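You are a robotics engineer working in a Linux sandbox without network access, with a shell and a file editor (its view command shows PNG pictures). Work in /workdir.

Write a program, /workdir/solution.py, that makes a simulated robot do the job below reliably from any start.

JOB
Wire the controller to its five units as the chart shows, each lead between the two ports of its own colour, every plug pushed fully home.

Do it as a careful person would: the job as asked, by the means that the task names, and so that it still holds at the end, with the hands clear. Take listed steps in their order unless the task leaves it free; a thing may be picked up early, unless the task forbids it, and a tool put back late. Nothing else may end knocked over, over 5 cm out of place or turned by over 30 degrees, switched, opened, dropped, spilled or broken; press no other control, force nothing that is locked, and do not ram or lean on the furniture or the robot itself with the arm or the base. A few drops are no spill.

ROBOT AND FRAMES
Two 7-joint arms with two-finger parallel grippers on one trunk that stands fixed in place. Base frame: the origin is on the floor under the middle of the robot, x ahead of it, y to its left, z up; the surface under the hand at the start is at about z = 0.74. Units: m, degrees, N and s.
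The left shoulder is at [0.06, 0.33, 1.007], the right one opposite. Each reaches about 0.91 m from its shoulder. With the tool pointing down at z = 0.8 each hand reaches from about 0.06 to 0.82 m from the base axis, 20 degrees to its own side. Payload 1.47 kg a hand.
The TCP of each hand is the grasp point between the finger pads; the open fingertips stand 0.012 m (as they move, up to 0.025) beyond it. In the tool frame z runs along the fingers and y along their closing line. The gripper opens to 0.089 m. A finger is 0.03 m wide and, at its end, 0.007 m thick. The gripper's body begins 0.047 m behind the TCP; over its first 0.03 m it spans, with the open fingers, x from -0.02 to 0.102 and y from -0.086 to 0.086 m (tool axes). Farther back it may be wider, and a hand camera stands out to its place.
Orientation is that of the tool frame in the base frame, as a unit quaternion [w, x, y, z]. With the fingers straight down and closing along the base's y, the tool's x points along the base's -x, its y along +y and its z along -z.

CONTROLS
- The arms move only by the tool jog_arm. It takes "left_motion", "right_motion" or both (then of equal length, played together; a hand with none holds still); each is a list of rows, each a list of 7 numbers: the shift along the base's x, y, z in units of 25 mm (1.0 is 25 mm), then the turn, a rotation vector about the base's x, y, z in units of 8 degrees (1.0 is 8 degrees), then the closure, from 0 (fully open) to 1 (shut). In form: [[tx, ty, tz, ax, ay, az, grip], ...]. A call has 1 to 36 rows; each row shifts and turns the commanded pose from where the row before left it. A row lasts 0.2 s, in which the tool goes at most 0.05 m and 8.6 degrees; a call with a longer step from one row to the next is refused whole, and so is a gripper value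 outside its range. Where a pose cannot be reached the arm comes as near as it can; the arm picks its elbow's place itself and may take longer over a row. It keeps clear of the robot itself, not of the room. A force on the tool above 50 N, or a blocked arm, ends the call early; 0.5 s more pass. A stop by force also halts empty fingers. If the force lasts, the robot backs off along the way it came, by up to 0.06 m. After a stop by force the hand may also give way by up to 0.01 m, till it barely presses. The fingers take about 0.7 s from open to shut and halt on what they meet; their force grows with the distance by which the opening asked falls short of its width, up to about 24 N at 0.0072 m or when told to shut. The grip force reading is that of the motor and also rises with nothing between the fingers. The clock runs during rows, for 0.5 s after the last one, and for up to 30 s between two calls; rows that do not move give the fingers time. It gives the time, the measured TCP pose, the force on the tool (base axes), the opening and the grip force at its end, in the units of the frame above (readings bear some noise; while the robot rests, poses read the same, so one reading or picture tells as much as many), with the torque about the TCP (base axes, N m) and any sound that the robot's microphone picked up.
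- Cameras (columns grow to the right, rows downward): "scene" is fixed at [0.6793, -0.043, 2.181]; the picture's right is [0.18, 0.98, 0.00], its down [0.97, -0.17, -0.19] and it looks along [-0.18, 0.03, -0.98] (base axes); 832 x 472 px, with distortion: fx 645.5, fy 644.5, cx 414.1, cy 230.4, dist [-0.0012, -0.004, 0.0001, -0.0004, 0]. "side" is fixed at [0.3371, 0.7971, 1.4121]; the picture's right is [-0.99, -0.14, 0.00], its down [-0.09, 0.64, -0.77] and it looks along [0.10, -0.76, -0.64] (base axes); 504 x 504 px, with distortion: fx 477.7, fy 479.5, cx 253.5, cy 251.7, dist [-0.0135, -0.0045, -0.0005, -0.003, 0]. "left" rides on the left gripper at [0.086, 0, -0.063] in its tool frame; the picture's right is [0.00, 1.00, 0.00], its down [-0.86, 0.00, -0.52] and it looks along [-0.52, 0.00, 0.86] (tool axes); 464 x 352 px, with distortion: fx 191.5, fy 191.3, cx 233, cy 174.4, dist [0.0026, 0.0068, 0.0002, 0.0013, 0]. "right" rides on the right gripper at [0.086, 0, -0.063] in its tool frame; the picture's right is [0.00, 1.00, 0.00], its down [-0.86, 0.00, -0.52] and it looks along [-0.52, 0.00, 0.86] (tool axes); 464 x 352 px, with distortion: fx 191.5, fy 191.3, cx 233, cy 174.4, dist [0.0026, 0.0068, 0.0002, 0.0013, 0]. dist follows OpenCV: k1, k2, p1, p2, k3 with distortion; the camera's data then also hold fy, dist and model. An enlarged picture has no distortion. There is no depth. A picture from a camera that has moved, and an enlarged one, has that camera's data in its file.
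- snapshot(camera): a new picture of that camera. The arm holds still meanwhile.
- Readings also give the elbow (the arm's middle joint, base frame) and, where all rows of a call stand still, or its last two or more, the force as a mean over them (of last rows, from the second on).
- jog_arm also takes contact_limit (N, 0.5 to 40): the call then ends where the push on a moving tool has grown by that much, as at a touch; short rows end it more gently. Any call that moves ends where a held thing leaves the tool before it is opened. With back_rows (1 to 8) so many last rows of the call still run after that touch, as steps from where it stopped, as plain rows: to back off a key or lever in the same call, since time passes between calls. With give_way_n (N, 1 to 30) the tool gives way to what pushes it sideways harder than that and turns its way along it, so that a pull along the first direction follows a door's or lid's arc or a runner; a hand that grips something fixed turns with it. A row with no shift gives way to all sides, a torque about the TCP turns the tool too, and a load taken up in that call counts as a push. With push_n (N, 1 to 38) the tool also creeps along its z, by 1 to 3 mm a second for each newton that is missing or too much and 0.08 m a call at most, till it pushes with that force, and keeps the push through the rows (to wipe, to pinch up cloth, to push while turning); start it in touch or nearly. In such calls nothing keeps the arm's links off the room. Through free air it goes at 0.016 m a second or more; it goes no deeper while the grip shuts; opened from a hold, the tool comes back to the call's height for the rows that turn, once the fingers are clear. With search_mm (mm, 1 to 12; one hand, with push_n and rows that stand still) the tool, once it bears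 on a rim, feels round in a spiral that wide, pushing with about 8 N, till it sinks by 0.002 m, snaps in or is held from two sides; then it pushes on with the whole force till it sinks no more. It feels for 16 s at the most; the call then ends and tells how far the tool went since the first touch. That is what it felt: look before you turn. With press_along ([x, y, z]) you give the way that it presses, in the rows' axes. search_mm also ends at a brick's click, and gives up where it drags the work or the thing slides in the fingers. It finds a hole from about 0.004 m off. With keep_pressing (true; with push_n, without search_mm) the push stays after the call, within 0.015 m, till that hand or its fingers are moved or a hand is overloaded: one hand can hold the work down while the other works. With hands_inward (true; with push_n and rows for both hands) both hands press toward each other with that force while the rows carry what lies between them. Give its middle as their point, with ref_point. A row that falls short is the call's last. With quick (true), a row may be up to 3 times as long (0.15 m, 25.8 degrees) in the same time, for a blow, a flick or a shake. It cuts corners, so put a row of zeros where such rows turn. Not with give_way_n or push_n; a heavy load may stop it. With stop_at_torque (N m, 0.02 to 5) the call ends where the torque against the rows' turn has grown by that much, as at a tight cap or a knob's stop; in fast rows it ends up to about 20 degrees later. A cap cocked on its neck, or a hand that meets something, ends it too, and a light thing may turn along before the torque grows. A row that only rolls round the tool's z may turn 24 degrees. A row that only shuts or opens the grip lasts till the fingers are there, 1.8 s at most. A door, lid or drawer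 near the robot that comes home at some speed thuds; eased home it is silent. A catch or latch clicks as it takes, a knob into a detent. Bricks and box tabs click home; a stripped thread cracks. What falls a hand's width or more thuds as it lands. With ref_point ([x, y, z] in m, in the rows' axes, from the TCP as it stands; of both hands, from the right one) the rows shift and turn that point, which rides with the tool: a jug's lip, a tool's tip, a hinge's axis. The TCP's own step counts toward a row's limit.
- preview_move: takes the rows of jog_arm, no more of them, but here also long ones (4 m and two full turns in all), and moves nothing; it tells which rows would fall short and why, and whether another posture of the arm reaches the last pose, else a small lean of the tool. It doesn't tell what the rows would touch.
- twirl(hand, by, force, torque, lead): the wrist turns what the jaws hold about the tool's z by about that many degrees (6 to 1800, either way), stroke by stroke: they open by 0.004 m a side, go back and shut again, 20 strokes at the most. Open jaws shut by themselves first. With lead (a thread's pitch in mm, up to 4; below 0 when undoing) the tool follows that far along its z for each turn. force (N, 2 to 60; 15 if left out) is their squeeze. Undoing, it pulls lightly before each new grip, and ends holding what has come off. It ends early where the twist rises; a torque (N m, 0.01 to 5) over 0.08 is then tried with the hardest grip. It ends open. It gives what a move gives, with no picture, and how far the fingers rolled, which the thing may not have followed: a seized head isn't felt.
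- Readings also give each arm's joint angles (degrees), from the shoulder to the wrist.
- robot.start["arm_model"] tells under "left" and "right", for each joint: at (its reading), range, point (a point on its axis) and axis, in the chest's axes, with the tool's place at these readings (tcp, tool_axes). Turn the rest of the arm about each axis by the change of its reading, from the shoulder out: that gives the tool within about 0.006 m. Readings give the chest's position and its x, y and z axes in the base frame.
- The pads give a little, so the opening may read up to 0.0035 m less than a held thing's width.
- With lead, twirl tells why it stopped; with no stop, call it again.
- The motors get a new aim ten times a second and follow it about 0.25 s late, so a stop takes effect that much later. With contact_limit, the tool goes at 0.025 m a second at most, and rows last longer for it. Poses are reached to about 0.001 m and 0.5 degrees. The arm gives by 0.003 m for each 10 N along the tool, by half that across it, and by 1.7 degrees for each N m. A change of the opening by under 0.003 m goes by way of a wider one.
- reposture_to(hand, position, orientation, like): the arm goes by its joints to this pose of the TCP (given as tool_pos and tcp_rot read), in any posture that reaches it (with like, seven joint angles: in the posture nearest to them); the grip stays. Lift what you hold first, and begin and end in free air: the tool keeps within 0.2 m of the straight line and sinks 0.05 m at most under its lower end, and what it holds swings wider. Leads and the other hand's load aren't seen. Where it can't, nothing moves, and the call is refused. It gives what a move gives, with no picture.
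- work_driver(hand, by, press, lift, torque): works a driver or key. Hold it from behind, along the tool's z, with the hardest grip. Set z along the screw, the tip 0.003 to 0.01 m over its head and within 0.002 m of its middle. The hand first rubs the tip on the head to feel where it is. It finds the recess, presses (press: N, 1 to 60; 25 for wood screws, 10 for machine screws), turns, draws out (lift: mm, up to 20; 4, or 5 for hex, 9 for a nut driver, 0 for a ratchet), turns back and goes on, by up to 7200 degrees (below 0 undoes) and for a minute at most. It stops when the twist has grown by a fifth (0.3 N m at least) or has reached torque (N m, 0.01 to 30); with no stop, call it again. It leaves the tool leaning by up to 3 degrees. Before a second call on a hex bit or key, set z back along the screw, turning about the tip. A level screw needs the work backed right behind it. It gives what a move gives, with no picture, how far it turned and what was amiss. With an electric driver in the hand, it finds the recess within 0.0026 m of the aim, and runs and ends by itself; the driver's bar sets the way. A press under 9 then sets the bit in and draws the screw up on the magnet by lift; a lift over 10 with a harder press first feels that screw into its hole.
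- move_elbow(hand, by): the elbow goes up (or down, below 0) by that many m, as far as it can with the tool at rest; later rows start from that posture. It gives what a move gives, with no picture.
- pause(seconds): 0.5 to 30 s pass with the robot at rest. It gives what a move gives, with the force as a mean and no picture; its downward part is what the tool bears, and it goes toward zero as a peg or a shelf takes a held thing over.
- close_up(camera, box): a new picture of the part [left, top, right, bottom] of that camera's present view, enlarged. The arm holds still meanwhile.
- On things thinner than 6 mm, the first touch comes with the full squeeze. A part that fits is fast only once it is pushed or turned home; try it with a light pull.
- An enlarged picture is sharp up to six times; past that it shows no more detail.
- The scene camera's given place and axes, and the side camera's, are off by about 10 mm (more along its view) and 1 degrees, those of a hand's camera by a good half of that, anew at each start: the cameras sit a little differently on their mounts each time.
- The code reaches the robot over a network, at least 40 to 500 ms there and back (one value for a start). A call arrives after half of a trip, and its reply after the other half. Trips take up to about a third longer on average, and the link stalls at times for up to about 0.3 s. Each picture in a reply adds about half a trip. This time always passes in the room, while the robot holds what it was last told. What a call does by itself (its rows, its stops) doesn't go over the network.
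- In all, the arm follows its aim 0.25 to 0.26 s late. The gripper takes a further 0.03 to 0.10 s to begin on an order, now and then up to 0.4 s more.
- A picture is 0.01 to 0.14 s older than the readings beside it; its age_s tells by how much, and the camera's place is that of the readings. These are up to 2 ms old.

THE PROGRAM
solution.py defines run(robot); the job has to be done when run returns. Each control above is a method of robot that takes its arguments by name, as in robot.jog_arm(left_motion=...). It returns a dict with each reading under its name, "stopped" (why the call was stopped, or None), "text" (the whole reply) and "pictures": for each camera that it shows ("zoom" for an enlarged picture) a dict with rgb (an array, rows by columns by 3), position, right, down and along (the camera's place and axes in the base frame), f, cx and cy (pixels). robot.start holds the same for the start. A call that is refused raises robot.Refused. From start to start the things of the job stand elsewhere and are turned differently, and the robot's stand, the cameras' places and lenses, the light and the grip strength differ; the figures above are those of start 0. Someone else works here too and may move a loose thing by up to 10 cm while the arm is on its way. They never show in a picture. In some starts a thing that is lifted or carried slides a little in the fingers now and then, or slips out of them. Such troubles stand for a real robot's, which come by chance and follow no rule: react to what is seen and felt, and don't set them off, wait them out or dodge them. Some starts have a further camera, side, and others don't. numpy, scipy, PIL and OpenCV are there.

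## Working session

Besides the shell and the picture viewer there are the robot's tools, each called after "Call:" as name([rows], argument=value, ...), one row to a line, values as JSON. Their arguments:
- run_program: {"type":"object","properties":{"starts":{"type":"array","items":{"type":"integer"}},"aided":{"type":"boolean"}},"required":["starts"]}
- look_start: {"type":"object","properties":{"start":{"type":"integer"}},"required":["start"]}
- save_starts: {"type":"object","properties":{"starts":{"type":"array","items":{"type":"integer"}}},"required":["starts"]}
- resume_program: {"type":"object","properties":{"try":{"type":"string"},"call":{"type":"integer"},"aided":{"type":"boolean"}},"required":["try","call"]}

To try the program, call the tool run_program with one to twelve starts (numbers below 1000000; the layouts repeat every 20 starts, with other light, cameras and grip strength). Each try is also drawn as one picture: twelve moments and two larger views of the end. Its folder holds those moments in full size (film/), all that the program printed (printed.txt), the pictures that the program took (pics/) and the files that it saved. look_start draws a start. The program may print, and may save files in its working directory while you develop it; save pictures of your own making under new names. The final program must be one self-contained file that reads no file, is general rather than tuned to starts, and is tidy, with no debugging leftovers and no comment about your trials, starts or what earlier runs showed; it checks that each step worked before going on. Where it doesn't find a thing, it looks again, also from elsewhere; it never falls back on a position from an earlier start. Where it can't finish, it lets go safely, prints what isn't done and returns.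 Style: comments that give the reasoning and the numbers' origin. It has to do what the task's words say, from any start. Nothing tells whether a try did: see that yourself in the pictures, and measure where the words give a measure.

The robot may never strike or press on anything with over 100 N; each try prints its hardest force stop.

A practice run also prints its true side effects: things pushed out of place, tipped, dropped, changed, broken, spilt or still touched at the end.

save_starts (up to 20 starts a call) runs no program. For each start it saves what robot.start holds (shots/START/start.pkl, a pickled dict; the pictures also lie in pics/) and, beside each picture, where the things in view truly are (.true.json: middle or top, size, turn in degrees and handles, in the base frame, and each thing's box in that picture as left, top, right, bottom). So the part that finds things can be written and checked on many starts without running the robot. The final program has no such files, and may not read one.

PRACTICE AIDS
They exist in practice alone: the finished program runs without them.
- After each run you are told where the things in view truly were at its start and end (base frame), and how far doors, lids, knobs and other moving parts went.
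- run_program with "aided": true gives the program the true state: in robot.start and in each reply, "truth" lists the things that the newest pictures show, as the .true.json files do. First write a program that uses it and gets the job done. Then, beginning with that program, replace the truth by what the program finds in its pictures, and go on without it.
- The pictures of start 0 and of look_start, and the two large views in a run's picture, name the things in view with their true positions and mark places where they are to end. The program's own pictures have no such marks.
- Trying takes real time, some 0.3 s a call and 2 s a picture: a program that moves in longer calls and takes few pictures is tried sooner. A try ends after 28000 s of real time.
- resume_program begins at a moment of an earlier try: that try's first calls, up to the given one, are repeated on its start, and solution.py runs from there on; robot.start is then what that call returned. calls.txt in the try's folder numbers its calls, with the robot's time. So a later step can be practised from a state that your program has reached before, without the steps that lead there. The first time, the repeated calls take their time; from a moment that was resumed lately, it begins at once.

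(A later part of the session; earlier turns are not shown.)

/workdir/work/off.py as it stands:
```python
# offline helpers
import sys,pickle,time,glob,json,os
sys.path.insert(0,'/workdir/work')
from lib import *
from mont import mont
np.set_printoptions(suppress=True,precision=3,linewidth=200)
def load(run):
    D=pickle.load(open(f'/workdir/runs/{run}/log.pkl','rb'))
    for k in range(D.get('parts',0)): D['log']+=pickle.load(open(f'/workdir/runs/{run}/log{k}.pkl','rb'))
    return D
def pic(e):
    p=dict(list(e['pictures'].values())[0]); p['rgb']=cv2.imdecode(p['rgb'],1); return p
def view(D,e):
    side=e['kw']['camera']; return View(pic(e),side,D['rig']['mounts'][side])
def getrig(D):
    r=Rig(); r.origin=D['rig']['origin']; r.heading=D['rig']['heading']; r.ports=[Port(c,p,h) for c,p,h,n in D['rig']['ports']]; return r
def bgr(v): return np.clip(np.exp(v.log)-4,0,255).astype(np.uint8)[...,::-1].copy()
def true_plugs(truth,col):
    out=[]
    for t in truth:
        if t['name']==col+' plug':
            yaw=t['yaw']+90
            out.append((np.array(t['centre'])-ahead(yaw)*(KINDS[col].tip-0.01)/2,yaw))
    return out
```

```bash
cd /workdir; cat src/p6_job.py; cat work/dev.py work/e11.py work/build.py
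```

```text
# ---------------------------------------------------------------------------- the job

FINGER_REACH = 0.0254            # shut on a plug, the fingertips stand this far below the TCP
GRIP_Z = TABLE + FINGER_REACH + 0.0047   # so the tips just pass over a cable beside the plug
GRIP_BACK = 0.003                # behind the body's middle: the fingers end 6 mm off the face
CARRY_Z = TABLE + 0.115          # takes a held plug 0.04 m over those already plugged in
LOOK_Z = TABLE + 0.13            # from here the camera sees a plug beneath the fingertips
SPARE = 0.012                    # how much wider than a plug the fingers open
MOVES_MOST = 80                  # the job takes 20 to 30 moves of a plug
UNHOOKINGS_MOST = 8              # a hook takes one move, and five leads have few of them
PUSH = 17                        # a plug snaps in at 13 N; at 22 N it slides in the fingers


@dataclass
class Hold:
    """A plug in a hand: its middle and its own axes, both in the tool frame."""
    colour: str
    centre: np.ndarray
    axes: np.ndarray
    on_side: bool = False        # a flat plug that the fingers hold by its top and bottom

    def tool_pose(self, plug):
        axes = plug.axes @ self.axes.T
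        return plug.centre - axes @ self.centre, axes

    def lean(self):
        """By how much the plug's nose is raised, and its left side, if the hand is upright."""
        return np.degrees(np.arcsin(-self.axes[2, :2]))


class Job:
    def __init__(self, robot):
        readings = dict(robot.start)
        self.hands = [Hand(robot, side, readings) for side in ('left', 'right')]
        self.refusal = robot.Refused
        self.rig = Rig()
        self.filled = set()      # ports that hold their plug
        self.doubtful = set()    # those of them whose plug is not known to be fully home
        self.moves = self.unhookings = 0
        self.task = None         # (colour, goals of its plugs) of the lead that is under way
        self.planned = None      # the leads as they lay when that was chosen
        self.failures = []       # (hand, place) of each plug whose move went wrong
        self.lookouts = []       # (hand, pose, colours) of the latest look over the bench

    def other(self, hand):
        return self.hands[hand is self.hands[0]]

    def park(self):
        for hand in sorted(self.hands, key=lambda hand: hand.position[2]):
            hand.park()

    def unwired(self):
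        return [colour for colour in KINDS if len(self.filled.intersection(self.rig.pair(colour))) < 2]

    def unfinished(self):
        return [colour for colour in KINDS
                if colour in self.unwired() or self.doubtful.intersection(self.rig.pair(colour))]

    def let_go(self):
        for hand in self.hands:
            self.release(hand)
        self.park()

    # ------------------------------------------------------------------------ looking

    def lookout(self, hand, left, depth=0.17):
        """The pose from which the camera, 0.45 m up, sees the bench past the fingers."""
        axes, camera = tool_axes(self.rig.heading, -22), self.rig.point(left, depth, TABLE + 0.45)
        # The wrist is then 0.175 m ahead of the camera. More than 0.61 m out from the shoulder,
        # the elbow is nearly straight and may stay so.
        wrist = math.sqrt(0.61 ** 2 - (camera[1] - hand.shoulder[1]) ** 2)
        camera[0] = min(camera[0], hand.shoulder[0] + wrist - 0.175)
        return camera - axes @ hand.mount[0], axes

    def nearest_view(self, point):
        return min((colours for _, _, colours in self.lookouts),
                   key=lambda colours: abs(self.rig.left(colours.view.position) - self.rig.left(point)))

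    def look_over(self, shift, depth, least):
        """The leads whose two plugs show in three views from above."""
        rig = self.rig
        self.park()
        near, far = sorted(self.hands, key=lambda hand: -hand.sign * rig.origin[1])
        self.lookouts = []
        for hand, left in ((far, shift + far.sign * 0.3), (near, shift + near.sign * 0.3), (near, shift)):
            pose = self.lookout(hand, left, depth)
            if hand.miss(*pose)[0] > 0.012:
                hand.move(*pose)     # a pose that falls a little short serves as well
            view = hand.look(rig.point(left, depth + np.array([-0.18, 0.28])), margin=2)
            self.lookouts.append((hand, (hand.position, hand.axes), read_colours(view, rig)))
        leads = {}
        for colour in KINDS:
            plugs = self.choose_plugs(colour, least)
            if len(plugs) == 2:
                leads[colour] = trace_lead(self.nearest_view((plugs[0].centre + plugs[1].centre) / 2),
                                           colour, plugs)
        return leads

    def choose_plugs(self, colour, least):
        """The two plugs of a colour: those in ports, then the best seen loose ones."""
        plugs = [seated(port) for port in self.rig.pair(colour) if port in self.filled]
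        if len(plugs) == 2:
            return plugs
        found = []
        for _, _, colours in self.lookouts:
            # Seen at a slant, a plug in a port seems to lie on the bench further off.
            ghosts = [colours.view.meet(colours.view.project(plug.centre), LEAD_Z) for plug in plugs]
            for score, plug in find_plugs(colours, colour, self.rig):
                if score > least and all(np.linalg.norm(plug.centre - ghost) > 0.025 for ghost in ghosts):
                    slant = abs(self.rig.left(plug.centre) - self.rig.left(colours.view.position))
                    found.append((score - slant, plug))
        for _, plug in sorted(found, key=lambda item: -item[0]):
            if all(np.linalg.norm(plug.centre - other.centre) > 0.015 for other in plugs):
                plugs.append(plug)
        return plugs[:2]

    def find_leads(self):
        """Looks again from elsewhere while a lead is missing, then also for half hidden plugs.
        A lead that stays hidden may well show once the others have been moved."""
        for shift, depth, least in ((0.0, 0.17, CLEAR_PLUG), (0.06, 0.10, CLEAR_PLUG),
                                    (-0.06, 0.21, FAINT_PLUG), (0.0, 0.14, FAINT_PLUG)):
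            leads = self.look_over(shift, depth, least)
            if len(leads) == len(KINDS):
                break
        return leads

    def find_covers(self, leads):
        """Notes which lead lies on which, from an enlarged picture of each place where two meet."""
        for hand, pose, colours in self.lookouts[::-1]:
            # A cable in the air shifts from view to view, so both are traced in this one.
            traced = functools.cache(lambda lead: trace_lead(colours, lead.colour, lead.plugs))
            for pair in itertools.combinations(leads.values(), 2):
                if any(lead.wired for lead in pair) or gap_between(*pair) > 0.02:
                    continue
                seen = [traced(lead) for lead in pair]
                for stretches in contacts(*seen):
                    points = seen[0].line[stretches[0]]
                    if self.nearest_view(points.mean(0)) is colours:
                        hand.travel(*pose)
                        enlarged = colours.enlarged(hand.look(points, margin=12))
                        for k, point in crossings(enlarged, seen, stretches):
                            pair[k].covers.append((pair[1 - k].colour, point))

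    def examine(self, hand, hold, slack):
        """Sees how the plug sits in the fingers, where it may have slid or never lain flat.

        It is expected within slack along its axis. A free fit is true to about 0.5 mm and
        half a degree, so it is believed only where it is clearly the better one."""
        centre, axes = hand.position + hand.axes @ hold.centre, hand.axes @ hold.axes
        box = [[along, 0, up] for along in (-0.034, 0.034) for up in (-0.012, 0.012)]
        view = hand.look(centre + np.array(box) @ axes.T)
        expected = fit_plug(view, hold.colour, centre, axes, [slack, 0.0005, 0.0002, 1, 0.4, 0.3])
        free = fit_plug(view, hold.colour, centre, axes, [0.005, 0.001, 0.004, 12, 12, 2])
        score, centre, axes = free if free[0] > 1.15 * expected[0] else expected
        if score < FITTING_PLUG:
            raise Trouble(f'the {hold.colour} plug does not sit between the fingers')
        hold.centre, hold.axes = (centre - hand.position) @ hand.axes, hand.axes.T @ axes

    def gap(self, hand, port):
        """How far the plug in a port stands out of it; None if there is none in it."""
        home, tip = seated(port), KINDS[port.colour].tip
        for back, left in ((0.01, 0.0), (0.03, hand.sign * 0.03)):
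            hand.travel(at_height(home.along(-back) + left * leftward(port.heading), LOOK_Z),
                        tool_axes(port.heading))
            view = hand.look(home.along([BODY / 2, -BODY / 2 - BOOT - tip]), margin=12)
            score, centre, _ = max((fit_plug(view, port.colour, home.along(-out), home.axes,
                                             [0.003, 0.0005, 0.0003, 2, 2, 2])
                                    for out in np.arange(0, tip, 0.008)), key=lambda fit: fit[0])
            if score > FITTING_PLUG:
                return (home.centre - centre) @ ahead(port.heading)
        return None

    # ------------------------------------------------------------------------ handling

    def take(self, hand, colour, plug):
        """Looks at a loose plug from close by, since it may have been moved, and grips it."""
        self.other(hand).park()
        hand.closure = 0.3
        hand.travel(at_height(plug.centre, LOOK_Z), tool_axes(hand.nearest_heading(plug.centre, plug.heading)))
        around = np.array([-0.045, 0.045])
        colours = read_colours(hand.look(level_grid(plug.centre, around, around)), self.rig)
        score, plug = match_plug(colours, colour, plug.centre, 0.015)
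        if score < FAINT_PLUG:
            raise Trouble(f'the {colour} plug is no longer where it was')
        return self.grip(hand, colour, plug)

    def grip(self, hand, colour, plug):
        """Grips a plug's body from above. Where the wrist cannot line up, the fingers turn it."""
        kind = KINDS[colour]
        plug, askew = Plug(plug.centre, hand.nearest_heading(plug.centre, plug.heading)), plug.heading
        askew = math.radians(abs(wrap(plug.heading - askew)))
        hold = Hold(colour, np.array([-GRIP_BACK, 0, GRIP_Z - TABLE - kind.height / 2]), tool_axes())
        position, axes = hold.tool_pose(plug)
        hand.open_to(kind.width + SPARE + BODY * math.sin(askew))
        for height, step in ((0.022, GENTLE), (0.0, CREEP)):
            if not hand.move(position + height * UP, axes, step, contact_limit=6):
                raise Trouble(f'the hand could not get down to the {colour} plug')
        hand.settle(position, axes)
        hand.open_to(0.0)
        hand.latched = False
        if not hand.holds:
            raise Trouble(f'the fingers missed the {colour} plug')
        hold.centre[2] += hand.position[2] - position[2]
        hold.on_side = kind.width - hand.width > 0.0012
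        if not hold.on_side:
            self.examine(hand, hold, 0.002)
        return hold

    def carry(self, hand, position, axes):
        """Up, over and down to a tool pose."""
        hand.travel(at_height(hand.position, CARRY_Z), hand.axes, GENTLE)
        hand.travel(at_height(position, CARRY_Z), axes, GENTLE)
        hand.travel(position, axes, GENTLE)
        if not hand.holds:
            raise Trouble('a plug slipped out of the fingers')

    def release(self, hand):
        if hand.closure > 0.95:
            hand.open_to(max(hand.width, 0.013) + SPARE)
        hand.move(at_height(hand.position, max(LOOK_Z, hand.position[2])), step=GENTLE)

    def lay_down(self, hand, hold, target):
        kind, axes = KINDS[hold.colour], tool_axes(hand.nearest_heading(target.centre, target.heading))
        position = at_height(target.centre, TABLE + kind.height / 2) - axes @ hold.centre
        self.carry(hand, position + 0.012 * UP, axes)
        # A plug held on its side is let go 5 mm up, so that its cable can turn it back.
        height = 0.005 + (kind.width - kind.height) / 2 if hold.on_side else 0.001
        hand.move(position + height * UP, axes, CREEP, contact_limit=4)
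        self.release(hand)

    def push(self, hand, hold, port):
        """Pushes a held plug along its port's axis and tells whether it went home."""
        way, home = ahead(port.heading), hold.tool_pose(seated(port))[0]
        # The first push may end on the catch's resistance; the second one meets the bottom.
        for _ in range(2):
            # The arm gives by some 9 mm before it pushes hard enough.
            rows = hand.rows_to(hand.position + ((home - hand.position) @ way + 0.012) * way, hand.axes, 0.002)
            hand.jog(rows, contact_limit=PUSH)
            if not hand.holds:
                raise Trouble(f'the {hold.colour} plug slipped out of the fingers')
            if (home - hand.position) @ way > KINDS[hold.colour].tip - 0.002:
                return False     # it has met the rim
        return hand.latched or (home - hand.position) @ way < 0.001

    def plug_in(self, hand, hold, port):
        kind, way, home = KINDS[hold.colour], ahead(port.heading), seated(port)
        if hold.on_side:
            raise Trouble(f'the {hold.colour} plug lay on its side')
        before = Plug(home.along(-kind.tip - 0.012), port.heading)
        self.carry(hand, *hold.tool_pose(before))
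        for attempt in range(3):
            self.examine(hand, hold, 0.0003)
            # The hand leans so that the plug is level. Beyond these bounds it would touch the box.
            pitch, roll = hold.lean()
            if not (-16 < pitch < 8 and abs(roll) < 28 and hold.centre[0] < 0.0005):
                raise Trouble(f'the {hold.colour} plug sits too badly in the fingers')
            position, axes = hold.tool_pose(before)
            hand.move(position + 0.007 * way, axes, CREEP)
            hand.settle(position + 0.007 * way, axes)
            if attempt:
                hand.move(position + 0.016 * way, axes, 0.001, contact_limit=3)
                hand.jog(hand.rest(10), push_n=14, search_mm=4, press_along=way.tolist())
            if self.push(hand, hold, port):
                self.release(hand)
                return
            # Straight back first, in case the tip is in the hole.
            hand.move(hand.position + ((position - hand.position) @ way) * way, step=CREEP)
        raise Trouble(f'the {hold.colour} plug does not go into its port')

    def secure(self, hand, port):
        """Notes whether a port holds its plug, and pushes one home that stands out."""
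        self.other(hand).park()
        for _ in range(3):
            gap = self.gap(hand, port)
            if gap is None:
                self.filled.discard(port)
                return
            self.filled.add(port)
            if gap < 0.0008:     # the fit is true to 0.3 mm
                self.doubtful.discard(port)
                return
            self.doubtful.add(port)
            try:
                self.push(hand, self.grip(hand, port.colour, Plug(seated(port).along(-gap), port.heading)), port)
            except Trouble as trouble:
                print(trouble)
            self.release(hand)

    def move_plug(self, hand, colour, plug, target):
        """One step of the plan. Whatever goes wrong, the hand ends empty."""
        hold = None
        try:
            hold = self.take(hand, colour, plug)
            if target.port:
                self.plug_in(hand, hold, target.port)
            else:
                self.lay_down(hand, hold, target)
        except Trouble as trouble:
            print(trouble)
            self.task = None
            self.failures.append((hand, plug.centre))
            if hold and hand.holds:
                with contextlib.suppress(Trouble):
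                    self.lay_down(hand, hold, plug)
            self.release(hand)
        if hold and target.port:
            self.secure(hand, target.port)

    # ------------------------------------------------------------------------ the whole

    def reluctance(self, hand, plug):
        """Dislike of a grip that the wrist cannot line up, or that has failed before."""
        askew = abs(wrap(hand.nearest_heading(plug.centre, plug.heading) - plug.heading))
        failed = sum(h is hand and np.linalg.norm(plug.centre - place) < 0.02 for h, place in self.failures)
        return askew / 20 + 10 * (askew > 35) + 2 * failed

    def next_move(self, leads):
        """Keeps to the lead that is under way, and plans anew once it has arrived."""
        rig, hands = self.rig, self.hands
        if self.task and not outdated(self.task, self.planned, leads):
            if move := plan_step(rig, hands, leads, *self.task, self.reluctance):
                return move
        self.find_covers(leads)
        self.task, self.planned = None, leads
        # Long past the usual count of moves, clearing the way is evidently not helping.
        impatience = max(0, self.moves - MOVES_MOST / 2) / 2
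        for colour, goals in Ordering(rig, leads, impatience).steps():
            if leads[colour].covers and self.unhookings < UNHOOKINGS_MOST:
                if move := plan_unhooking(rig, hands, leads, self.reluctance):
                    self.unhookings += 1
                    return move
            if move := plan_step(rig, hands, leads, colour, goals, self.reluctance):
                self.task = colour, goals
                return move
        raise Trouble('no lead that is left can be seen and reached')

    def wire(self):
        """Moves one plug after each look over the bench, till every port is filled."""
        while self.unwired() and self.moves < MOVES_MOST:
            self.moves += 1
            self.move_plug(*self.next_move(self.find_leads()))
        # Work on later leads may have tugged at earlier ones, so all are looked at again.
        self.doubtful = set(self.rig.ports)
        for port in sorted(self.rig.ports, key=lambda port: port.centre[1]):
            self.secure(self.hands[int(port.centre[1] < 0)], port)

    def work(self):
        self.park()
        self.rig.survey(self.hands)
        for hand in self.hands:
            hand.home = self.lookout(hand, hand.sign * 0.3)
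        for _ in range(5):
            try:
                self.wire()
            except (Trouble, self.refusal) as trouble:
                print(trouble)
                self.let_go()
                continue
            if not self.unfinished():
                return


def run(robot):
    job = Job(robot)
    try:
        job.work()
    except (Trouble, robot.Refused) as trouble:
        print(f'Giving up: {trouble}.')
    job.let_go()
    left = job.unfinished()
    print(f'Not done: the leads in {", ".join(left)}.' if left else 'All five leads are plugged in.')
# ======== development only
import pickle, time, traceback
np.set_printoptions(suppress=True,precision=4,linewidth=200)
class Rec:
    def __init__(s,robot):
        s.r=robot; s.start=robot.start; s.Refused=robot.Refused; s.log=[]; s.truth=robot.start.get('truth'); s.f=open('dev.txt','w'); s.tag=''; s.t=0
    def note(s,*a):
        print(f'[{len(s.log)} t={s.t}]',*a,file=s.f,flush=True)
    def __getattr__(s,name):
        def call(**kw):
            try: r=getattr(s.r,name)(**kw)
            except s.r.Refused as x:
                s.note('REFUSED',name,str(x)[:200]); raise
            if 'truth' in r: s.truth=r['truth']
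            s.t=r.get('t',s.t)
            e={k:v for k,v in r.items() if k not in('pictures','text')}
            e['extra']=[l for l in r['text'].split('\n') if not any(l.startswith(k) for k in ('t:','left_','right_','chest','truth','{','['))][:6]
            e['pictures']={k:{a:(cv2.imencode('.png',b)[1] if a=='rgb' else b) for a,b in p.items()} for k,p in r.get('pictures',{}).items()}
            s.log.append(dict(e,call=name,kw=kw,tag=s.tag))
            return r
        return call
    def save(s,**extra):
        pickle.dump(dict(log=[],parts=math.ceil(len(s.log)/300),**extra),open('log.pkl','wb'))
        for k in range(0,len(s.log),300): pickle.dump(s.log[k:k+300],open(f'log{k//300}.pkl','wb'))
        import resource; s.note('MEM',resource.getrusage(0).ru_maxrss//1000,'CPU',round(time.process_time()))
def true_plugs(truth,col):
    out=[]
    for t in truth:
        if t['name']==col+' plug':
            yaw=t['yaw']+90
            out.append((np.array(t['centre'])-ahead(yaw)*(KINDS[col].tip-0.01)/2,yaw))
    return out
def rig_state(rig,hands):
    return dict(origin=rig.origin,heading=rig.heading,ports=[(p.colour,p.centre,p.heading,len(p.sightings)) for p in rig.ports],mounts={h.side:h.mount_error for h in hands})
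def instrument(robot):
    g=globals()
    def wrapf(name,after):
        f=g[name]
        def w(*a,**k):
            r=f(*a,**k); after(r,*a,**k); return r
        g[name]=w
    def ud(rig,p): return f'({rig.left(p.centre):.3f},{rig.depth(p.centre):.3f},{wrap(p.heading-rig.heading):.0f}{"P" if p.port else ""})'
    steps=Ordering.steps
    def st(self):
        t=time.process_time(); r=steps(self); robot.note('PLAN',[(c,'wire' if p[0].port else ud(self.rig,p[0])) for c,p in r],round(time.process_time()-t,1)); return r
    Ordering.steps=st
    wrapf('plan_step',lambda r,rig,hands,leads,c,*a: robot.note('STEP',c,None if r is None else (r[0].side,ud(rig,r[2]),ud(rig,r[3]))))
    wrapf('plan_unhooking',lambda r,rig,*a: robot.note('UNHOOK',None if r is None else (r[1],r[0].side,ud(rig,r[2]),ud(rig,r[3]))))
    def method(name,after=None):
        f=getattr(Job,name)
        def w(self,*a,**k):
            old=robot.tag; robot.tag=name
            try: r=f(self,*a,**k)
            except Trouble as t:
                robot.note('TROUBLE in',name,t); raise
            finally: robot.tag=old
            if after: after(self,r,*a)
            return r
        setattr(Job,name,w)
    def seen(self,leads,*a):
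        robot.surveys.append((len(robot.log),None if not leads else {c:(l.line,[(p.centre,p.heading,bool(p.port)) for p in l.plugs]) for c,l in leads.items()}))
        robot.note('SEEN',None if not leads else ' '.join(c+''.join(ud(self.rig,p) for p in l.plugs)+'' for c,l in leads.items() if not l.wired))
    robot.surveys=[]
    method('look_over',seen)
    for n in ('take','grip','carry','release','lay_down','plug_in','secure'): method(n)
    method('find_covers',lambda self,r,leads: robot.note('COVERS',{c:[u for u,_ in l.covers] for c,l in leads.items() if l.covers}))
    def exam(self,r,hand,hold,slack):
        l=hold.lean(); robot.note('HOLD',hold.colour,(hold.centre*1e3).round(1),l.round(1),hand.width,np.round(robot.fits[-2:],2))
    method('examine',exam)
    method('gap',lambda self,r,hand,port: robot.note('GAP',port.colour,None if r is None else round(r*1e3,2),round(max(robot.fits[-math.ceil(KINDS[port.colour].tip/0.008):]),2)))
    def pushed(self,r,hand,hold,port):
        robot.note('PUSHED',hold.colour,r,((hand.position-hold.tool_pose(seated(port))[0])*1e3).round(1),hand.read('ft_force'),[e.get('heard') for e in robot.log[-2:]])
    method('push',pushed)
    robot.fits=[]
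    wrapf('fit_plug',lambda r,*a: robot.fits.append(r[0]))
def restore(robot,run,side_pics=None):
    """job for a resumed try, from the rig that the earlier try measured"""
    st=RESUME['rig']
    class R: pass
    job=Job.__new__(Job); start=dict(robot.start); robot.start=dict(RESUME['start'],pictures={s:dict(p,rgb=np.zeros((352,464,3),np.uint8)) for s,p in RESUME['start']['pictures'].items()})
    job.__init__(robot); job.hands[0].readings.update(robot.pause(seconds=0.5))
    job.rig.origin=np.array(st['origin']); job.rig.heading=st['heading']; job.rig.ports=[Port(c,np.array(p),h) for c,p,h,n in st['ports']]
    for h in job.hands: h.mount_error=np.array(st['mounts'][h.side]); h.home=job.lookout(h,h.sign*0.3)
    return job
real_run=run
def run(robot):
    robot=Rec(robot); instrument(robot); jobs=[]; init=Job.__init__
    def keep(self,r): init(self,r); jobs.append(self)
    Job.__init__=keep
    out=[]
    globals()['print']=lambda *a,**k: (out.append(' '.join(map(str,a))) if 'file' not in k else __import__('builtins').print(*a,**k))
    try: real_run(robot)
    except Exception: traceback.print_exc(file=robot.f); robot.f.flush(); out.append('EXC')
    for o in out: robot.note('OUT',o)
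    __import__('builtins').print(len(out),out[-1])
    job=jobs[0]
    robot.snapshot(camera='scene')
    st={k:v for k,v in robot.start.items() if k.startswith(('left_','right_'))}; st['pictures']={s:{k:v for k,v in p.items() if k!='rgb'} for s,p in robot.start['pictures'].items()}
    robot.save(rig=rig_state(job.rig,job.hands),surveys=robot.surveys,start=st)
import sys,glob
src=''.join(open(f).read() for f in sorted(glob.glob('/workdir/src/p*.py')))
open('/workdir/work/lib.py','w').write(src)
extra=''.join('\n'+open(f).read() for f in sys.argv[1:])
open('/workdir/solution.py','w').write(src.rstrip('\n')+'\n'+extra)
compile(open('/workdir/solution.py').read(),'solution.py','exec')
```

```bash
cd /workdir; grep MEM runs/015_start*/dev.txt; python3 work/build.py work/dev.py work/e11.py; cp -r src work/src_016; df -h /workdir | tail -1; du -sh runs
```

```text
/dev/vda        252G  2.3G   79G   3% /
714M	runs
```

```bash
cd /workdir; ls runs; ls runs/015_start30 | head -20; (while true; do echo "$(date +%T) $(free -m | sed -n 2p)"; sleep 30; done > /tmp/mem.log 2>&1 &) ; sleep 1; cat /tmp/mem.log
```

```text
003_start0
004_start0
005_start0
006_start0
007_start0
007_start14
007_start2
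007_start9
008_start12
008_start18
008_start19
008_start2
009_start0
009_start2
010_start0
010_start18
010_start19
010_start2
011_start0
011_start18
011_start19
011_start2
012_start0
012_start18
012_start19
012_start2
013_start2
014_start21
014_start23
014_start24
014_start25
014_start26
014_start27
014_start28
014_start29
014_start30
014_start31
014_start32
014_start33
015_start21
015_start23
015_start24
015_start29
015_start30
015_start33
015_start34
015_start35
015_start36
015_start37
015_start38
015_start40
calls.txt
dev.txt
film.png
log.pkl
printed.txt
solution.py
12:55:07 Mem:            3984         352        3549          13         302        3632
```

Call:
run_program(starts=[21,23,24,29,33,35,36,22], aided=true)

```text
start 21: the simulator could not run this start; take another

start 23: the simulator could not run this start; take another

start 24: the simulator could not run this start; take another

start 29: the simulator could not run this start; take another

start 33: the simulator could not run this start; take another

start 35: the simulator could not run this start; take another

start 36: the simulator could not run this start; take another

start 22: the simulator could not run this start; take another
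```

```bash
cd /workdir; tail -50 /tmp/mem.log; ls runs | tail -9; for d in runs/016_*; do echo $d; ls $d; tail -3 $d/dev.txt; done
```

```text
12:55:07 Mem:            3984         352        3549          13         302        3632
12:55:37 Mem:            3984         347        3553          13         302        3637
12:56:07 Mem:            3984         346        3554          13         302        3638
12:56:37 Mem:            3984         309        3735          13         126        3674
12:57:07 Mem:            3984         814        3073          13         315        3169
12:57:37 Mem:            3984        1047        2817          13         338        2936
12:58:07 Mem:            3984        1394        2444          13         366        2590
12:58:37 Mem:            3984        1518        2315          13         371        2466
12:59:07 Mem:            3984        1583        2259          13         362        2401
12:59:37 Mem:            3984        1606        2237          13         361        2377
13:00:07 Mem:            3984        1668        2171          13         366        2316
13:00:37 Mem:            3984        1704        2144          13         357        2280
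13:01:07 Mem:            3984        1708        2135          13         362        2276
13:01:37 Mem:            3984        1731        2113          13         361        2253
13:02:07 Mem:            3984        1734        2104          13         368        2250
13:02:38 Mem:            3984        1697        2146          13         363        2287
13:03:08 Mem:            3984        1698        2151          13         357        2286
13:03:38 Mem:            3984        1739        2105          13         363        2245
13:04:08 Mem:            3984        1756        2091          13         360        2228
13:04:38 Mem:            3984        1770        2079          13         357        2213
13:05:08 Mem:            3984        1779        2065          13         363        2205
13:05:38 Mem:            3984        1780        2062          13         365        2204
13:06:08 Mem:            3984        1787        2059          13         361        2197
13:06:38 Mem:            3984        1788        2052          13         368        2196
13:07:08 Mem:            3984        1847        1992          13         369        2137
13:07:38 Mem:            3984        1830        2003          13         375        2154
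13:08:08 Mem:            3984        1817        2013          13         378        2167
13:08:38 Mem:            3984        1833        1992          13         383        2151
13:09:08 Mem:            3984         330        3508          13         370        3654
13:09:38 Mem:            3984         337        3524          13         347        3647
015_start40
016_start21
016_start22
016_start23
016_start24
016_start29
016_start33
016_start35
016_start36
runs/016_start21
dev.txt
pics
printed.txt
solution.py
[313 t=607.9] GAP red -0.04 0.45
[318 t=616.5] SEEN red(0.096,0.019,0P)(0.186,0.133,15) blue(-0.249,0.099,-15)(-0.145,0.099,-7) yellow(0.349,0.102,2)(0.453,0.101,5) green(-0.311,0.099,-0)(-0.206,0.100,1) grey(-0.356,0.100,-7)(-0.460,0.100,-22)
[318 t=616.5] STEP red ('left', '(0.186,0.133,15)', '(0.325,0.019,0P)')
runs/016_start22
dev.txt
pics
printed.txt
solution.py
[248 t=492.8] GAP grey -0.26 0.41
[253 t=500.3] SEEN red(0.231,0.067,-2)(0.128,0.072,1) blue(-0.161,0.272,4)(-0.076,0.260,3) yellow(0.278,0.199,-20)(0.179,0.234,-20) grey(-0.096,0.019,0P)(-0.173,0.099,-21)
[253 t=500.3] STEP grey ('right', '(-0.173,0.099,-21)', '(-0.385,0.019,0P)')
runs/016_start23
dev.txt
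pics
printed.txt
solution.py
[238 t=538.9] STEP red ('left', '(0.255,0.126,25)', '(0.325,0.019,0P)')
[249 t=567.5] HOLD red [-1.7  0.2 21.2] [-0.3 -0.8] 0.016 [0.5  0.51]
[253 t=575.9] HOLD red [-2.   0.2 21. ] [-0.4 -0.4] 0.016 [0.54 0.54]
runs/016_start24
dev.txt
pics
printed.txt
solution.py
[315 t=631.9] PLAN [('red', '(0.124,0.100,0)'), ('yellow', 'wire'), ('red', 'wire'), ('blue', 'wire')] 0.1
[315 t=631.9] STEP red ('left', '(0.139,0.119,-29)', '(0.020,0.100,-10)')
[325 t=648.4] HOLD red [-1.2  0.3 21.3] [ 0.4 -0.3] 0.0158 [0.54 0.55]
runs/016_start29
dev.txt
pics
printed.txt
solution.py
[306 t=660.4] HOLD yellow [-1.3  0.  23.3] [-0.  -0.2] 0.0159 [0.55 0.56]
[317 t=681.8] SEEN yellow(0.449,0.099,39)(0.167,0.090,-23) green(-0.289,0.084,-3)(-0.393,0.090,-4) grey(-0.088,0.271,-9)(-0.186,0.271,-40)
[317 t=681.8] STEP yellow ('left', '(0.449,0.099,39)', '(0.255,0.090,0)')
runs/016_start33
dev.txt
pics
printed.txt
solution.py
[300 t=570.2] SEEN red(0.235,0.094,-25)(0.150,0.153,-30) blue(0.045,0.063,27)(-0.200,0.149,-33) yellow(0.404,0.135,23)(0.195,0.118,-25) green(-0.348,0.115,26)(-0.442,0.070,26) grey(-0.307,0.270,-27)(-0.061,0.181,15)
[300 t=570.2] STEP grey ('right', '(-0.061,0.181,15)', '(-0.206,0.270,0)')
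[310 t=591.5] HOLD grey [-3.   0.2 24.6] [-0.3 -0.7] 0.0172 [0.46 0.47]
runs/016_start35
dev.txt
pics
printed.txt
solution.py
[295 t=529.3] HOLD green [-2.3 -0.3 23.3] [0.1 0.2] 0.0132 [0.52 0.52]
[306 t=545.8] SEEN yellow(0.350,0.100,1)(0.453,0.099,-6) green(-0.339,0.110,-32)(-0.171,0.131,3) grey(0.036,0.254,40)(0.068,0.270,25)
[306 t=545.8] STEP green ('right', '(-0.339,0.110,-32)', '(-0.300,0.019,0P)')
runs/016_start36
dev.txt
pics
printed.txt
solution.py
[311 t=559.5] SEEN yellow(0.255,0.090,-2)(0.165,0.094,-13) green(-0.318,0.094,18)(-0.416,0.062,17) grey(-0.087,0.271,-1)(-0.195,0.273,-26)
[311 t=559.5] STEP yellow ('right', '(0.165,0.094,-13)', '(0.005,0.130,-17)')
[318 t=575.8] HOLD yellow [-3.1 -0.6 23.2] [-0.9  0.1] 0.0155 [0.53 0.58]
```

```bash
cd /workdir; for d in runs/016_*; do ls -la --time-style=full-iso $d/dev.txt $d/printed.txt | cut -c24-; cat $d/printed.txt | tail -5; ls $d/pics | wc -l;  done; uptime; dmesg 2>/dev/null | tail -5; for d in runs/015_*; do ls -la --time-style=full-iso $d/dev.txt | cut -c24-; done
```

```text
t 6170 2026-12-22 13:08:33.126196400 +0000 runs/016_start21/dev.txt
t    0 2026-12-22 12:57:09.519037543 +0000 runs/016_start21/printed.txt
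218
t 4654 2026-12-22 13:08:35.646196287 +0000 runs/016_start22/dev.txt
t    0 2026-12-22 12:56:40.229708702 +0000 runs/016_start22/printed.txt
172
t 4379 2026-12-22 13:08:34.962196318 +0000 runs/016_start23/dev.txt
t    0 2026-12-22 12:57:05.885533749 +0000 runs/016_start23/printed.txt
164
t 6087 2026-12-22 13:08:28.998196586 +0000 runs/016_start24/dev.txt
t    0 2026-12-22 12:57:05.985093464 +0000 runs/016_start24/printed.txt
208
t 5885 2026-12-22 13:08:34.834196324 +0000 runs/016_start29/dev.txt
t    0 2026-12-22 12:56:38.125516706 +0000 runs/016_start29/printed.txt
202
t 6801 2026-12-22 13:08:26.194196712 +0000 runs/016_start33/dev.txt
t    0 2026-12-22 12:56:41.030228380 +0000 runs/016_start33/printed.txt
232
t 5474 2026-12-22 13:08:28.018196630 +0000 runs/016_start35/dev.txt
t    0 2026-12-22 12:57:04.017336269 +0000 runs/016_start35/printed.txt
210
t 5593 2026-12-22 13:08:21.610196917 +0000 runs/016_start36/dev.txt
t    0 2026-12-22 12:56:38.202897662 +0000 runs/016_start36/printed.txt
212
 13:10:19 up 51 min,  0 users,  load average: 0.46, 1.95, 1.58
t 304 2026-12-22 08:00:36.095721938 +0000 runs/015_start21/dev.txt
t 285 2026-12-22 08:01:34.783719303 +0000 runs/015_start23/dev.txt
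t 287 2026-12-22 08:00:35.707721956 +0000 runs/015_start24/dev.txt
t 270 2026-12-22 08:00:27.551722322 +0000 runs/015_start29/dev.txt
t 9154 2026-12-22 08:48:39.499592448 +0000 runs/015_start30/dev.txt
t 307 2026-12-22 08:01:14.531720212 +0000 runs/015_start33/dev.txt
t 11828 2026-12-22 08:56:55.367570179 +0000 runs/015_start34/dev.txt
t 3477 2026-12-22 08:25:35.747654591 +0000 runs/015_start35/dev.txt
t 2099 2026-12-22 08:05:24.827708972 +0000 runs/015_start36/dev.txt
t 11171 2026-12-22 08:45:05.519602058 +0000 runs/015_start37/dev.txt
t 9314 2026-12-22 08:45:53.807599889 +0000 runs/015_start38/dev.txt
t 9849 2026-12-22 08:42:49.599608162 +0000 runs/015_start40/dev.txt
```

```bash
cd /workdir; for d in runs/016_*; do echo == $d; grep -E "TROUBLE|UNHOOK|COVERS|REFUSED" $d/dev.txt | cut -c1-200; done
```

```text
== runs/016_start21
[63 t=87.4] COVERS {'red': ['grey'], 'blue': ['green', 'green'], 'grey': ['red', 'blue']}
[105 t=171.7] COVERS {'red': ['grey'], 'blue': ['green', 'green'], 'grey': ['red', 'blue']}
[105 t=171.7] UNHOOK ('red', 'left', '(0.083,0.135,21)', '(0.012,0.181,-15)')
[128 t=214.3] COVERS {'red': ['grey'], 'blue': ['green', 'green'], 'grey': ['blue']}
[170 t=299.6] COVERS {'red': ['grey'], 'grey': ['blue']}
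[213 t=390.0] COVERS {'red': ['grey'], 'green': ['blue']}
[292 t=562.3] COVERS {'green': ['blue']}
== runs/016_start22
[61 t=85.6] COVERS {'red': ['yellow']}
[100 t=170.8] COVERS {'red': ['yellow']}
[141 t=257.4] COVERS {'red': ['yellow']}
[212 t=407.1] COVERS {'red': ['yellow']}
== runs/016_start23
[61 t=100.5] COVERS {'red': ['yellow'], 'yellow': ['red'], 'grey': ['blue']}
[61 t=100.5] UNHOOK ('yellow', 'left', '(0.282,0.137,29)', '(0.151,0.130,-18)')
[83 t=155.3] COVERS {'yellow': ['red'], 'grey': ['blue']}
[127 t=265.5] COVERS {'grey': ['blue']}
[191 t=418.8] COVERS {'grey': ['blue']}
== runs/016_start24
[62 t=98.8] COVERS {'red': ['yellow'], 'yellow': ['red'], 'grey': ['blue']}
[62 t=98.8] UNHOOK ('yellow', 'left', '(0.295,0.070,3)', '(0.193,0.102,-33)')
[84 t=146.9] COVERS {'yellow': ['red'], 'grey': ['blue']}
[125 t=238.4] COVERS {'yellow': ['red']}
[168 t=329.9] COVERS {'yellow': ['red']}
[243 t=481.8] COVERS {'yellow': ['red']}
[315 t=631.9] COVERS {'yellow': ['red']}
== runs/016_start29
[61 t=103.0] COVERS {'red': ['yellow'], 'yellow': ['red']}
[61 t=103.0] UNHOOK ('red', 'left', '(0.189,0.092,-10)', '(0.287,0.109,27)')
[81 t=150.9] COVERS {'red': ['yellow']}
[123 t=246.4] COVERS {}
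[171 t=357.7] COVERS {}
[258 t=554.0] COVERS {}
[298 t=639.3] COVERS {}
== runs/016_start33
[63 t=79.1] COVERS {'red': ['yellow'], 'blue': ['grey'], 'yellow': ['red'], 'grey': ['blue']}
[63 t=79.1] UNHOOK ('blue', 'right', '(-0.116,0.091,-28)', '(0.034,0.080,21)')
[86 t=122.1] COVERS {'red': ['yellow'], 'blue': ['grey'], 'yellow': ['red'], 'grey': ['blue', 'blue']}
[86 t=122.1] UNHOOK ('yellow', 'left', '(0.306,0.096,21)', '(0.195,0.118,-27)')
[108 t=166.6] COVERS {'blue': ['grey'], 'yellow': ['red'], 'grey': ['blue', 'blue']}
[108 t=166.6] UNHOOK ('blue', 'left', '(0.033,0.077,18)', '(0.035,0.078,30)')
[131 t=216.0] COVERS {'blue': ['grey'], 'yellow': ['red'], 'grey': ['blue', 'blue']}
[131 t=216.0] UNHOOK ('blue', 'left', '(0.034,0.074,19)', '(0.041,0.078,33)')
[154 t=263.3] COVERS {'blue': ['grey'], 'yellow': ['red'], 'grey': ['blue', 'blue']}
[154 t=263.3] UNHOOK ('blue', 'left', '(0.041,0.074,21)', '(0.048,0.079,36)')
[175 t=310.1] COVERS {'blue': ['grey'], 'yellow': ['red'], 'grey': ['blue', 'blue']}
[175 t=310.1] UNHOOK ('blue', 'left', '(0.048,0.075,25)', '(0.045,0.073,36)')
[196 t=354.4] COVERS {'blue': ['grey'], 'yellow': ['red'], 'grey': ['blue', 'blue']}
[196 t=354.4] UNHOOK ('blue', 'left', '(0.045,0.069,27)', '(0.047,0.070,36)')
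[220 t=404.4] COVERS {'blue': ['grey'], 'yellow': ['red'], 'grey': ['blue', 'blue']}
[220 t=404.4] UNHOOK ('blue', 'left', '(0.047,0.069,27)', '(0.044,0.066,36)')
[243 t=450.4] COVERS {'blue': ['grey'], 'yellow': ['red']}
== runs/016_start35
[62 t=90.5] COVERS {'blue': ['grey'], 'green': ['blue']}
[105 t=171.0] COVERS {'blue': ['grey'], 'green': ['blue']}
[159 t=273.9] COVERS {'blue': ['grey'], 'green': ['blue']}
[200 t=355.7] COVERS {'green': ['blue']}
[287 t=512.7] COVERS {}
== runs/016_start36
[60 t=76.3] COVERS {}
[100 t=156.7] COVERS {}
[151 t=257.0] COVERS {}
[235 t=417.9] COVERS {}
[271 t=486.4] COVERS {}
```

```bash
cd /workdir; ls runs/016_start33/pics | head -60 | tr '\n' ' '; grep -E "SEEN|UNHOOK|STEP|PLAN" runs/016_start33/dev.txt | cut -c1-330; cat work/t_hook.py work/replay.py
```

```text
000_left.json 000_left.png 000_right.json 000_right.png 000_scene.json 000_scene.png 000_side.json 000_side.png 008_zoom.json 008_zoom.png 011_zoom.json 011_zoom.png 013_zoom.json 013_zoom.png 015_zoom.json 015_zoom.png 018_zoom.json 018_zoom.png 020_zoom.json 020_zoom.png 022_zoom.json 022_zoom.png 025_zoom.json 025_zoom.png 027_zoom.json 027_zoom.png 029_zoom.json 029_zoom.png 032_zoom.json 032_zoom.png 037_zoom.json 037_zoom.png 039_zoom.json 039_zoom.png 041_zoom.json 041_zoom.png 044_zoom.json 044_zoom.png 046_zoom.json 046_zoom.png 048_zoom.json 048_zoom.png 051_zoom.json 051_zoom.png 053_zoom.json 053_zoom.png 055_zoom.json 055_zoom.png 058_zoom.json 058_zoom.png 060_zoom.json 060_zoom.png 062_zoom.json 062_zoom.png 067_zoom.json 067_zoom.png 068_zoom.json 068_zoom.png 071_zoom.json 071_zoom.png [59 t=79.1] SEEN red(0.235,0.094,-25)(0.150,0.153,-30) blue(-0.116,0.091,-28)(-0.200,0.149,-32) yellow(0.307,0.096,21)(0.404,0.135,23) green(-0.348,0.116,26)(-0.441,0.070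,26) grey(-0.021,0.080,37)(0.063,0.140,40)
[63 t=79.1] PLAN [('grey', '(0.094,0.100,0)'), ('blue', '(-0.056,0.270,0)'), ('green', 'wire'), ('grey', 'wire'), ('yellow', 'wire'), ('red', 'wire'), ('blue', 'wire')] 1.5
[63 t=79.1] UNHOOK ('blue', 'right', '(-0.116,0.091,-28)', '(0.034,0.080,21)')
[82 t=122.1] SEEN red(0.235,0.094,-25)(0.150,0.153,-30) blue(0.033,0.078,18)(-0.201,0.149,-32) yellow(0.306,0.096,21)(0.404,0.135,23) green(-0.348,0.115,26)(-0.442,0.070,26) grey(-0.021,0.080,35)(0.063,0.142,33)
[86 t=122.1] PLAN [('blue', '(0.154,0.270,0)'), ('green', 'wire'), ('grey', 'wire'), ('yellow', 'wire'), ('red', 'wire'), ('blue', 'wire')] 0.8
[86 t=122.1] UNHOOK ('yellow', 'left', '(0.306,0.096,21)', '(0.195,0.118,-27)')
[105 t=166.6] SEEN red(0.236,0.094,-25)(0.150,0.153,-30) blue(0.033,0.077,18)(-0.200,0.149,-32) yellow(0.195,0.118,-25)(0.404,0.135,23) green(-0.348,0.116,26)(-0.442,0.070,26) grey(-0.021,0.079,35)(0.063,0.141,32)
[108 t=166.6] PLAN [('blue', '(0.154,0.270,0)'), ('grey', '(-0.086,0.270,0)'), ('green', 'wire'), ('grey', 'wire'), ('red', '(0.154,0.100,0)'), ('yellow', 'wire'), ('red', 'wire'), ('blue', 'wire')] 5.0
[108 t=166.6] UNHOOK ('blue', 'left', '(0.033,0.077,18)', '(0.035,0.078,30)')
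[128 t=216.0] SEEN red(0.235,0.094,-25)(0.150,0.153,-30) blue(0.034,0.074,19)(-0.200,0.149,-32) yellow(0.404,0.135,23)(0.195,0.118,-25) green(-0.348,0.115,26)(-0.442,0.070,26) grey(-0.021,0.079,34)(0.063,0.142,32)
[131 t=216.0] PLAN [('blue', '(0.154,0.270,0)'), ('grey', '(-0.056,0.270,0)'), ('green', 'wire'), ('grey', 'wire'), ('red', '(0.154,0.100,0)'), ('yellow', 'wire'), ('red', 'wire'), ('blue', 'wire')] 4.4
[131 t=216.0] UNHOOK ('blue', 'left', '(0.034,0.074,19)', '(0.041,0.078,33)')
[151 t=263.3] SEEN red(0.236,0.094,-25)(0.150,0.153,-30) blue(0.041,0.074,21)(-0.201,0.149,-32) yellow(0.195,0.118,-25)(0.404,0.136,23) green(-0.349,0.115,26)(-0.442,0.070,26) grey(-0.021,0.080,34)(0.063,0.142,33)
[154 t=263.3] PLAN [('blue', '(0.154,0.270,0)'), ('grey', '(-0.086,0.270,0)'), ('green', 'wire'), ('grey', 'wire'), ('red', '(0.154,0.100,0)'), ('yellow', 'wire'), ('red', 'wire'), ('blue', 'wire')] 5.3
[154 t=263.3] UNHOOK ('blue', 'left', '(0.041,0.074,21)', '(0.048,0.079,36)')
[173 t=310.1] SEEN red(0.236,0.094,-25)(0.150,0.153,-30) blue(0.048,0.075,25)(-0.200,0.149,-32) yellow(0.405,0.135,23)(0.195,0.118,-25) green(-0.348,0.116,26)(-0.441,0.070,25) grey(-0.020,0.079,34)(0.063,0.142,32)
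[175 t=310.1] PLAN [('blue', '(0.154,0.270,0)'), ('green', 'wire'), ('grey', 'wire'), ('red', '(0.154,0.100,0)'), ('yellow', 'wire'), ('red', 'wire'), ('blue', 'wire')] 1.7
[175 t=310.1] UNHOOK ('blue', 'left', '(0.048,0.075,25)', '(0.045,0.073,36)')
[194 t=354.4] SEEN red(0.236,0.094,-25)(0.150,0.153,-30) blue(0.045,0.069,27)(-0.200,0.149,-32) yellow(0.404,0.135,23)(0.195,0.118,-24) green(-0.348,0.116,26)(-0.441,0.070,26) grey(-0.020,0.080,34)(0.063,0.142,32)
[196 t=354.4] PLAN [('blue', '(0.154,0.270,0)'), ('grey', '(-0.086,0.270,0)'), ('green', 'wire'), ('grey', 'wire'), ('red', '(0.154,0.100,0)'), ('yellow', 'wire'), ('red', 'wire'), ('blue', 'wire')] 5.3
[196 t=354.4] UNHOOK ('blue', 'left', '(0.045,0.069,27)', '(0.047,0.070,36)')
[216 t=404.4] SEEN red(0.235,0.094,-25)(0.150,0.153,-30) blue(0.047,0.069,27)(-0.201,0.149,-32) yellow(0.195,0.118,-25)(0.404,0.135,23) green(-0.348,0.115,26)(-0.441,0.070,26) grey(-0.020,0.080,34)(0.063,0.142,32)
[220 t=404.4] PLAN [('blue', '(0.154,0.270,0)'), ('green', 'wire'), ('grey', 'wire'), ('red', '(0.154,0.100,0)'), ('yellow', 'wire'), ('red', 'wire'), ('blue', 'wire')] 2.0
[220 t=404.4] UNHOOK ('blue', 'left', '(0.047,0.069,27)', '(0.044,0.066,36)')
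[239 t=450.4] SEEN red(0.235,0.094,-25)(0.150,0.153,-30) blue(0.045,0.063,27)(-0.201,0.149,-32) yellow(0.404,0.135,23)(0.195,0.118,-25) green(-0.348,0.115,26)(-0.442,0.070,26) grey(-0.020,0.080,34)(0.063,0.142,32)
[243 t=450.4] PLAN [('grey', '(-0.206,0.270,0)'), ('red', '(0.154,0.190,0)'), ('yellow', '(0.454,0.100,0)'), ('red', 'wire'), ('blue', 'wire'), ('yellow', 'wire'), ('green', 'wire'), ('grey', 'wire')] 3.8
[243 t=450.4] STEP grey ('right', '(-0.020,0.080,34)', '(-0.145,0.130,-10)')
[262 t=496.6] SEEN red(0.235,0.094,-25)(0.150,0.153,-30) blue(0.045,0.063,27)(-0.201,0.149,-33) yellow(0.404,0.135,23)(0.195,0.118,-25) green(-0.348,0.115,26)(-0.441,0.070,26) grey(0.063,0.142,32)(-0.145,0.128,-11)
[262 t=496.6] STEP grey ('right', '(0.063,0.142,32)', '(-0.058,0.180,0)')
[281 t=532.9] SEEN red(0.235,0.094,-25)(0.150,0.153,-30) blue(0.045,0.063,27)(-0.200,0.149,-33) yellow(0.404,0.135,23)(0.195,0.118,-25) green(-0.348,0.115,26)(-0.442,0.070,26) grey(-0.056,0.181,-3)(-0.145,0.128,-12)
[281 t=532.9] STEP grey ('right', '(-0.145,0.128,-12)', '(-0.310,0.270,-20)')
[300 t=570.2] SEEN red(0.235,0.094,-25)(0.150,0.153,-30) blue(0.045,0.063,27)(-0.200,0.149,-33) yellow(0.404,0.135,23)(0.195,0.118,-25) green(-0.348,0.115,26)(-0.442,0.070,26) grey(-0.307,0.270,-27)(-0.061,0.181,15)
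[300 t=570.2] STEP grey ('right', '(-0.061,0.181,15)', '(-0.206,0.270,0)')
from replay import *
def draw(job,leads,step,label):
    rig=job.rig; sc=900
    U,Dp=np.meshgrid(np.arange(0.55,-0.55,-1/sc),np.arange(-0.0,0.4,1/sc)); P=rig.point(U,Dp,LEAD_Z)
    im=np.zeros(P.shape); best=np.full(U.shape,9.)
    for _,_,c in job.lookouts:
        v=c.view; d=abs(U-rig.left(v.position)); m=(d<best)&v.shows(P); im[m]=np.exp(v.sample(v.log,P[m])-c.bench+np.log(170)); best[m]=d[m]
    im=np.clip(im,0,255).astype(np.uint8)[...,::-1].copy()
    px=lambda p: (int((0.55-rig.left(p))*sc),int(rig.depth(p)*sc))
    B={'red':(0,0,255),'blue':(255,0,0),'yellow':(0,255,255),'green':(0,200,0),'grey':(255,255,255)}
    for c,l in leads.items():
        for up,p in l.covers: cv2.circle(im,px(p),9,B[up],2)
    if step:
        h,c,p,t=step; cv2.arrowedLine(im,px(p.centre),px(t.centre),(255,0,255),1); cv2.line(im,px(t.along(-0.018)),px(t.along(0.018)),B[c],9); label+=' '+h.side
    return im,label
if __name__=='__main__':
    ims=[];labs=[]
    for a in sys.argv[1:]:
        run,_,ns=a.partition(':'); D=load(run); S=surveys(D)
        for n in (ns or '0').split(','):
            job,leads=job_at(D,S[int(n)]); job.find_covers(leads)
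            t=time.time(); step=plan_unhooking(job.rig,job.hands,leads,job.reluctance)
            print(run,n,{c:[u for u,_ in l.covers] for c,l in leads.items() if l.covers},len(list(loose_ends(leads))),step and step[1],round(time.time()-t,1))
            im,l=draw(job,leads,step,f'{run} {n}'); ims.append(im); labs.append(l)
    mont(ims,'/workdir/work/m.png',2,labels=labs)
import sys; sys.path.insert(0,'/workdir/work')
from off import *
import lib
S0=pickle.load(open('/workdir/shots/0/start.pkl','rb'))
class R: start=S0
def surveys(D):
    """[(three look_over entries, following find_covers entries)]"""
    out=[]; cur=None
    for i,e in enumerate(D['log']):
        if e['call']!='close_up': continue
        if e['tag']=='look_over':
            if cur is None or len(cur[1])==3: cur=[i,[],[]]; out.append(cur)
            cur[1].append(e)
        elif e['tag']=='find_covers': cur[2].append(e)
    return out
def job_at(D,sv,least=CLEAR_PLUG):
    job=Job(R); job.rig=rig=getrig(D)
    rec=[s for s in D['surveys'] if s[0]>sv[0]][0][1]
    for c,(line,plugs) in (rec or {}).items():
        for centre,h,p in plugs:
            if p: job.filled.add(min(rig.pair(c),key=lambda q:np.linalg.norm(q.centre-centre)))
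    zooms=[view(D,e) for e in sv[2]]
    class Fake:
        def __init__(s,v): s.v=v
        def travel(s,*a): pass
        def look(s,points,margin=0):
            c=[z for z in zooms if np.linalg.norm(z.position-s.v.position)<0.03]
            if not c: job.used.append(s.v); return s.v
            z=min(c,key=lambda z:np.linalg.norm(z.project(np.mean(points,0))-z.size/2)/z.f)
            if not z.shows(np.mean(points,0)): z=s.v
            job.used.append(z); return z
    job.used=[]
    job.lookouts=[(Fake(v),(0,0),read_colours(v,rig)) for v in (view(D,e) for e in sv[1])]
    leads={}
    for colour in KINDS:
        plugs=job.choose_plugs(colour,least)
        if len(plugs)==2: leads[colour]=trace_lead(job.nearest_view((plugs[0].centre+plugs[1].centre)/2),colour,plugs)
    return job,leads
```

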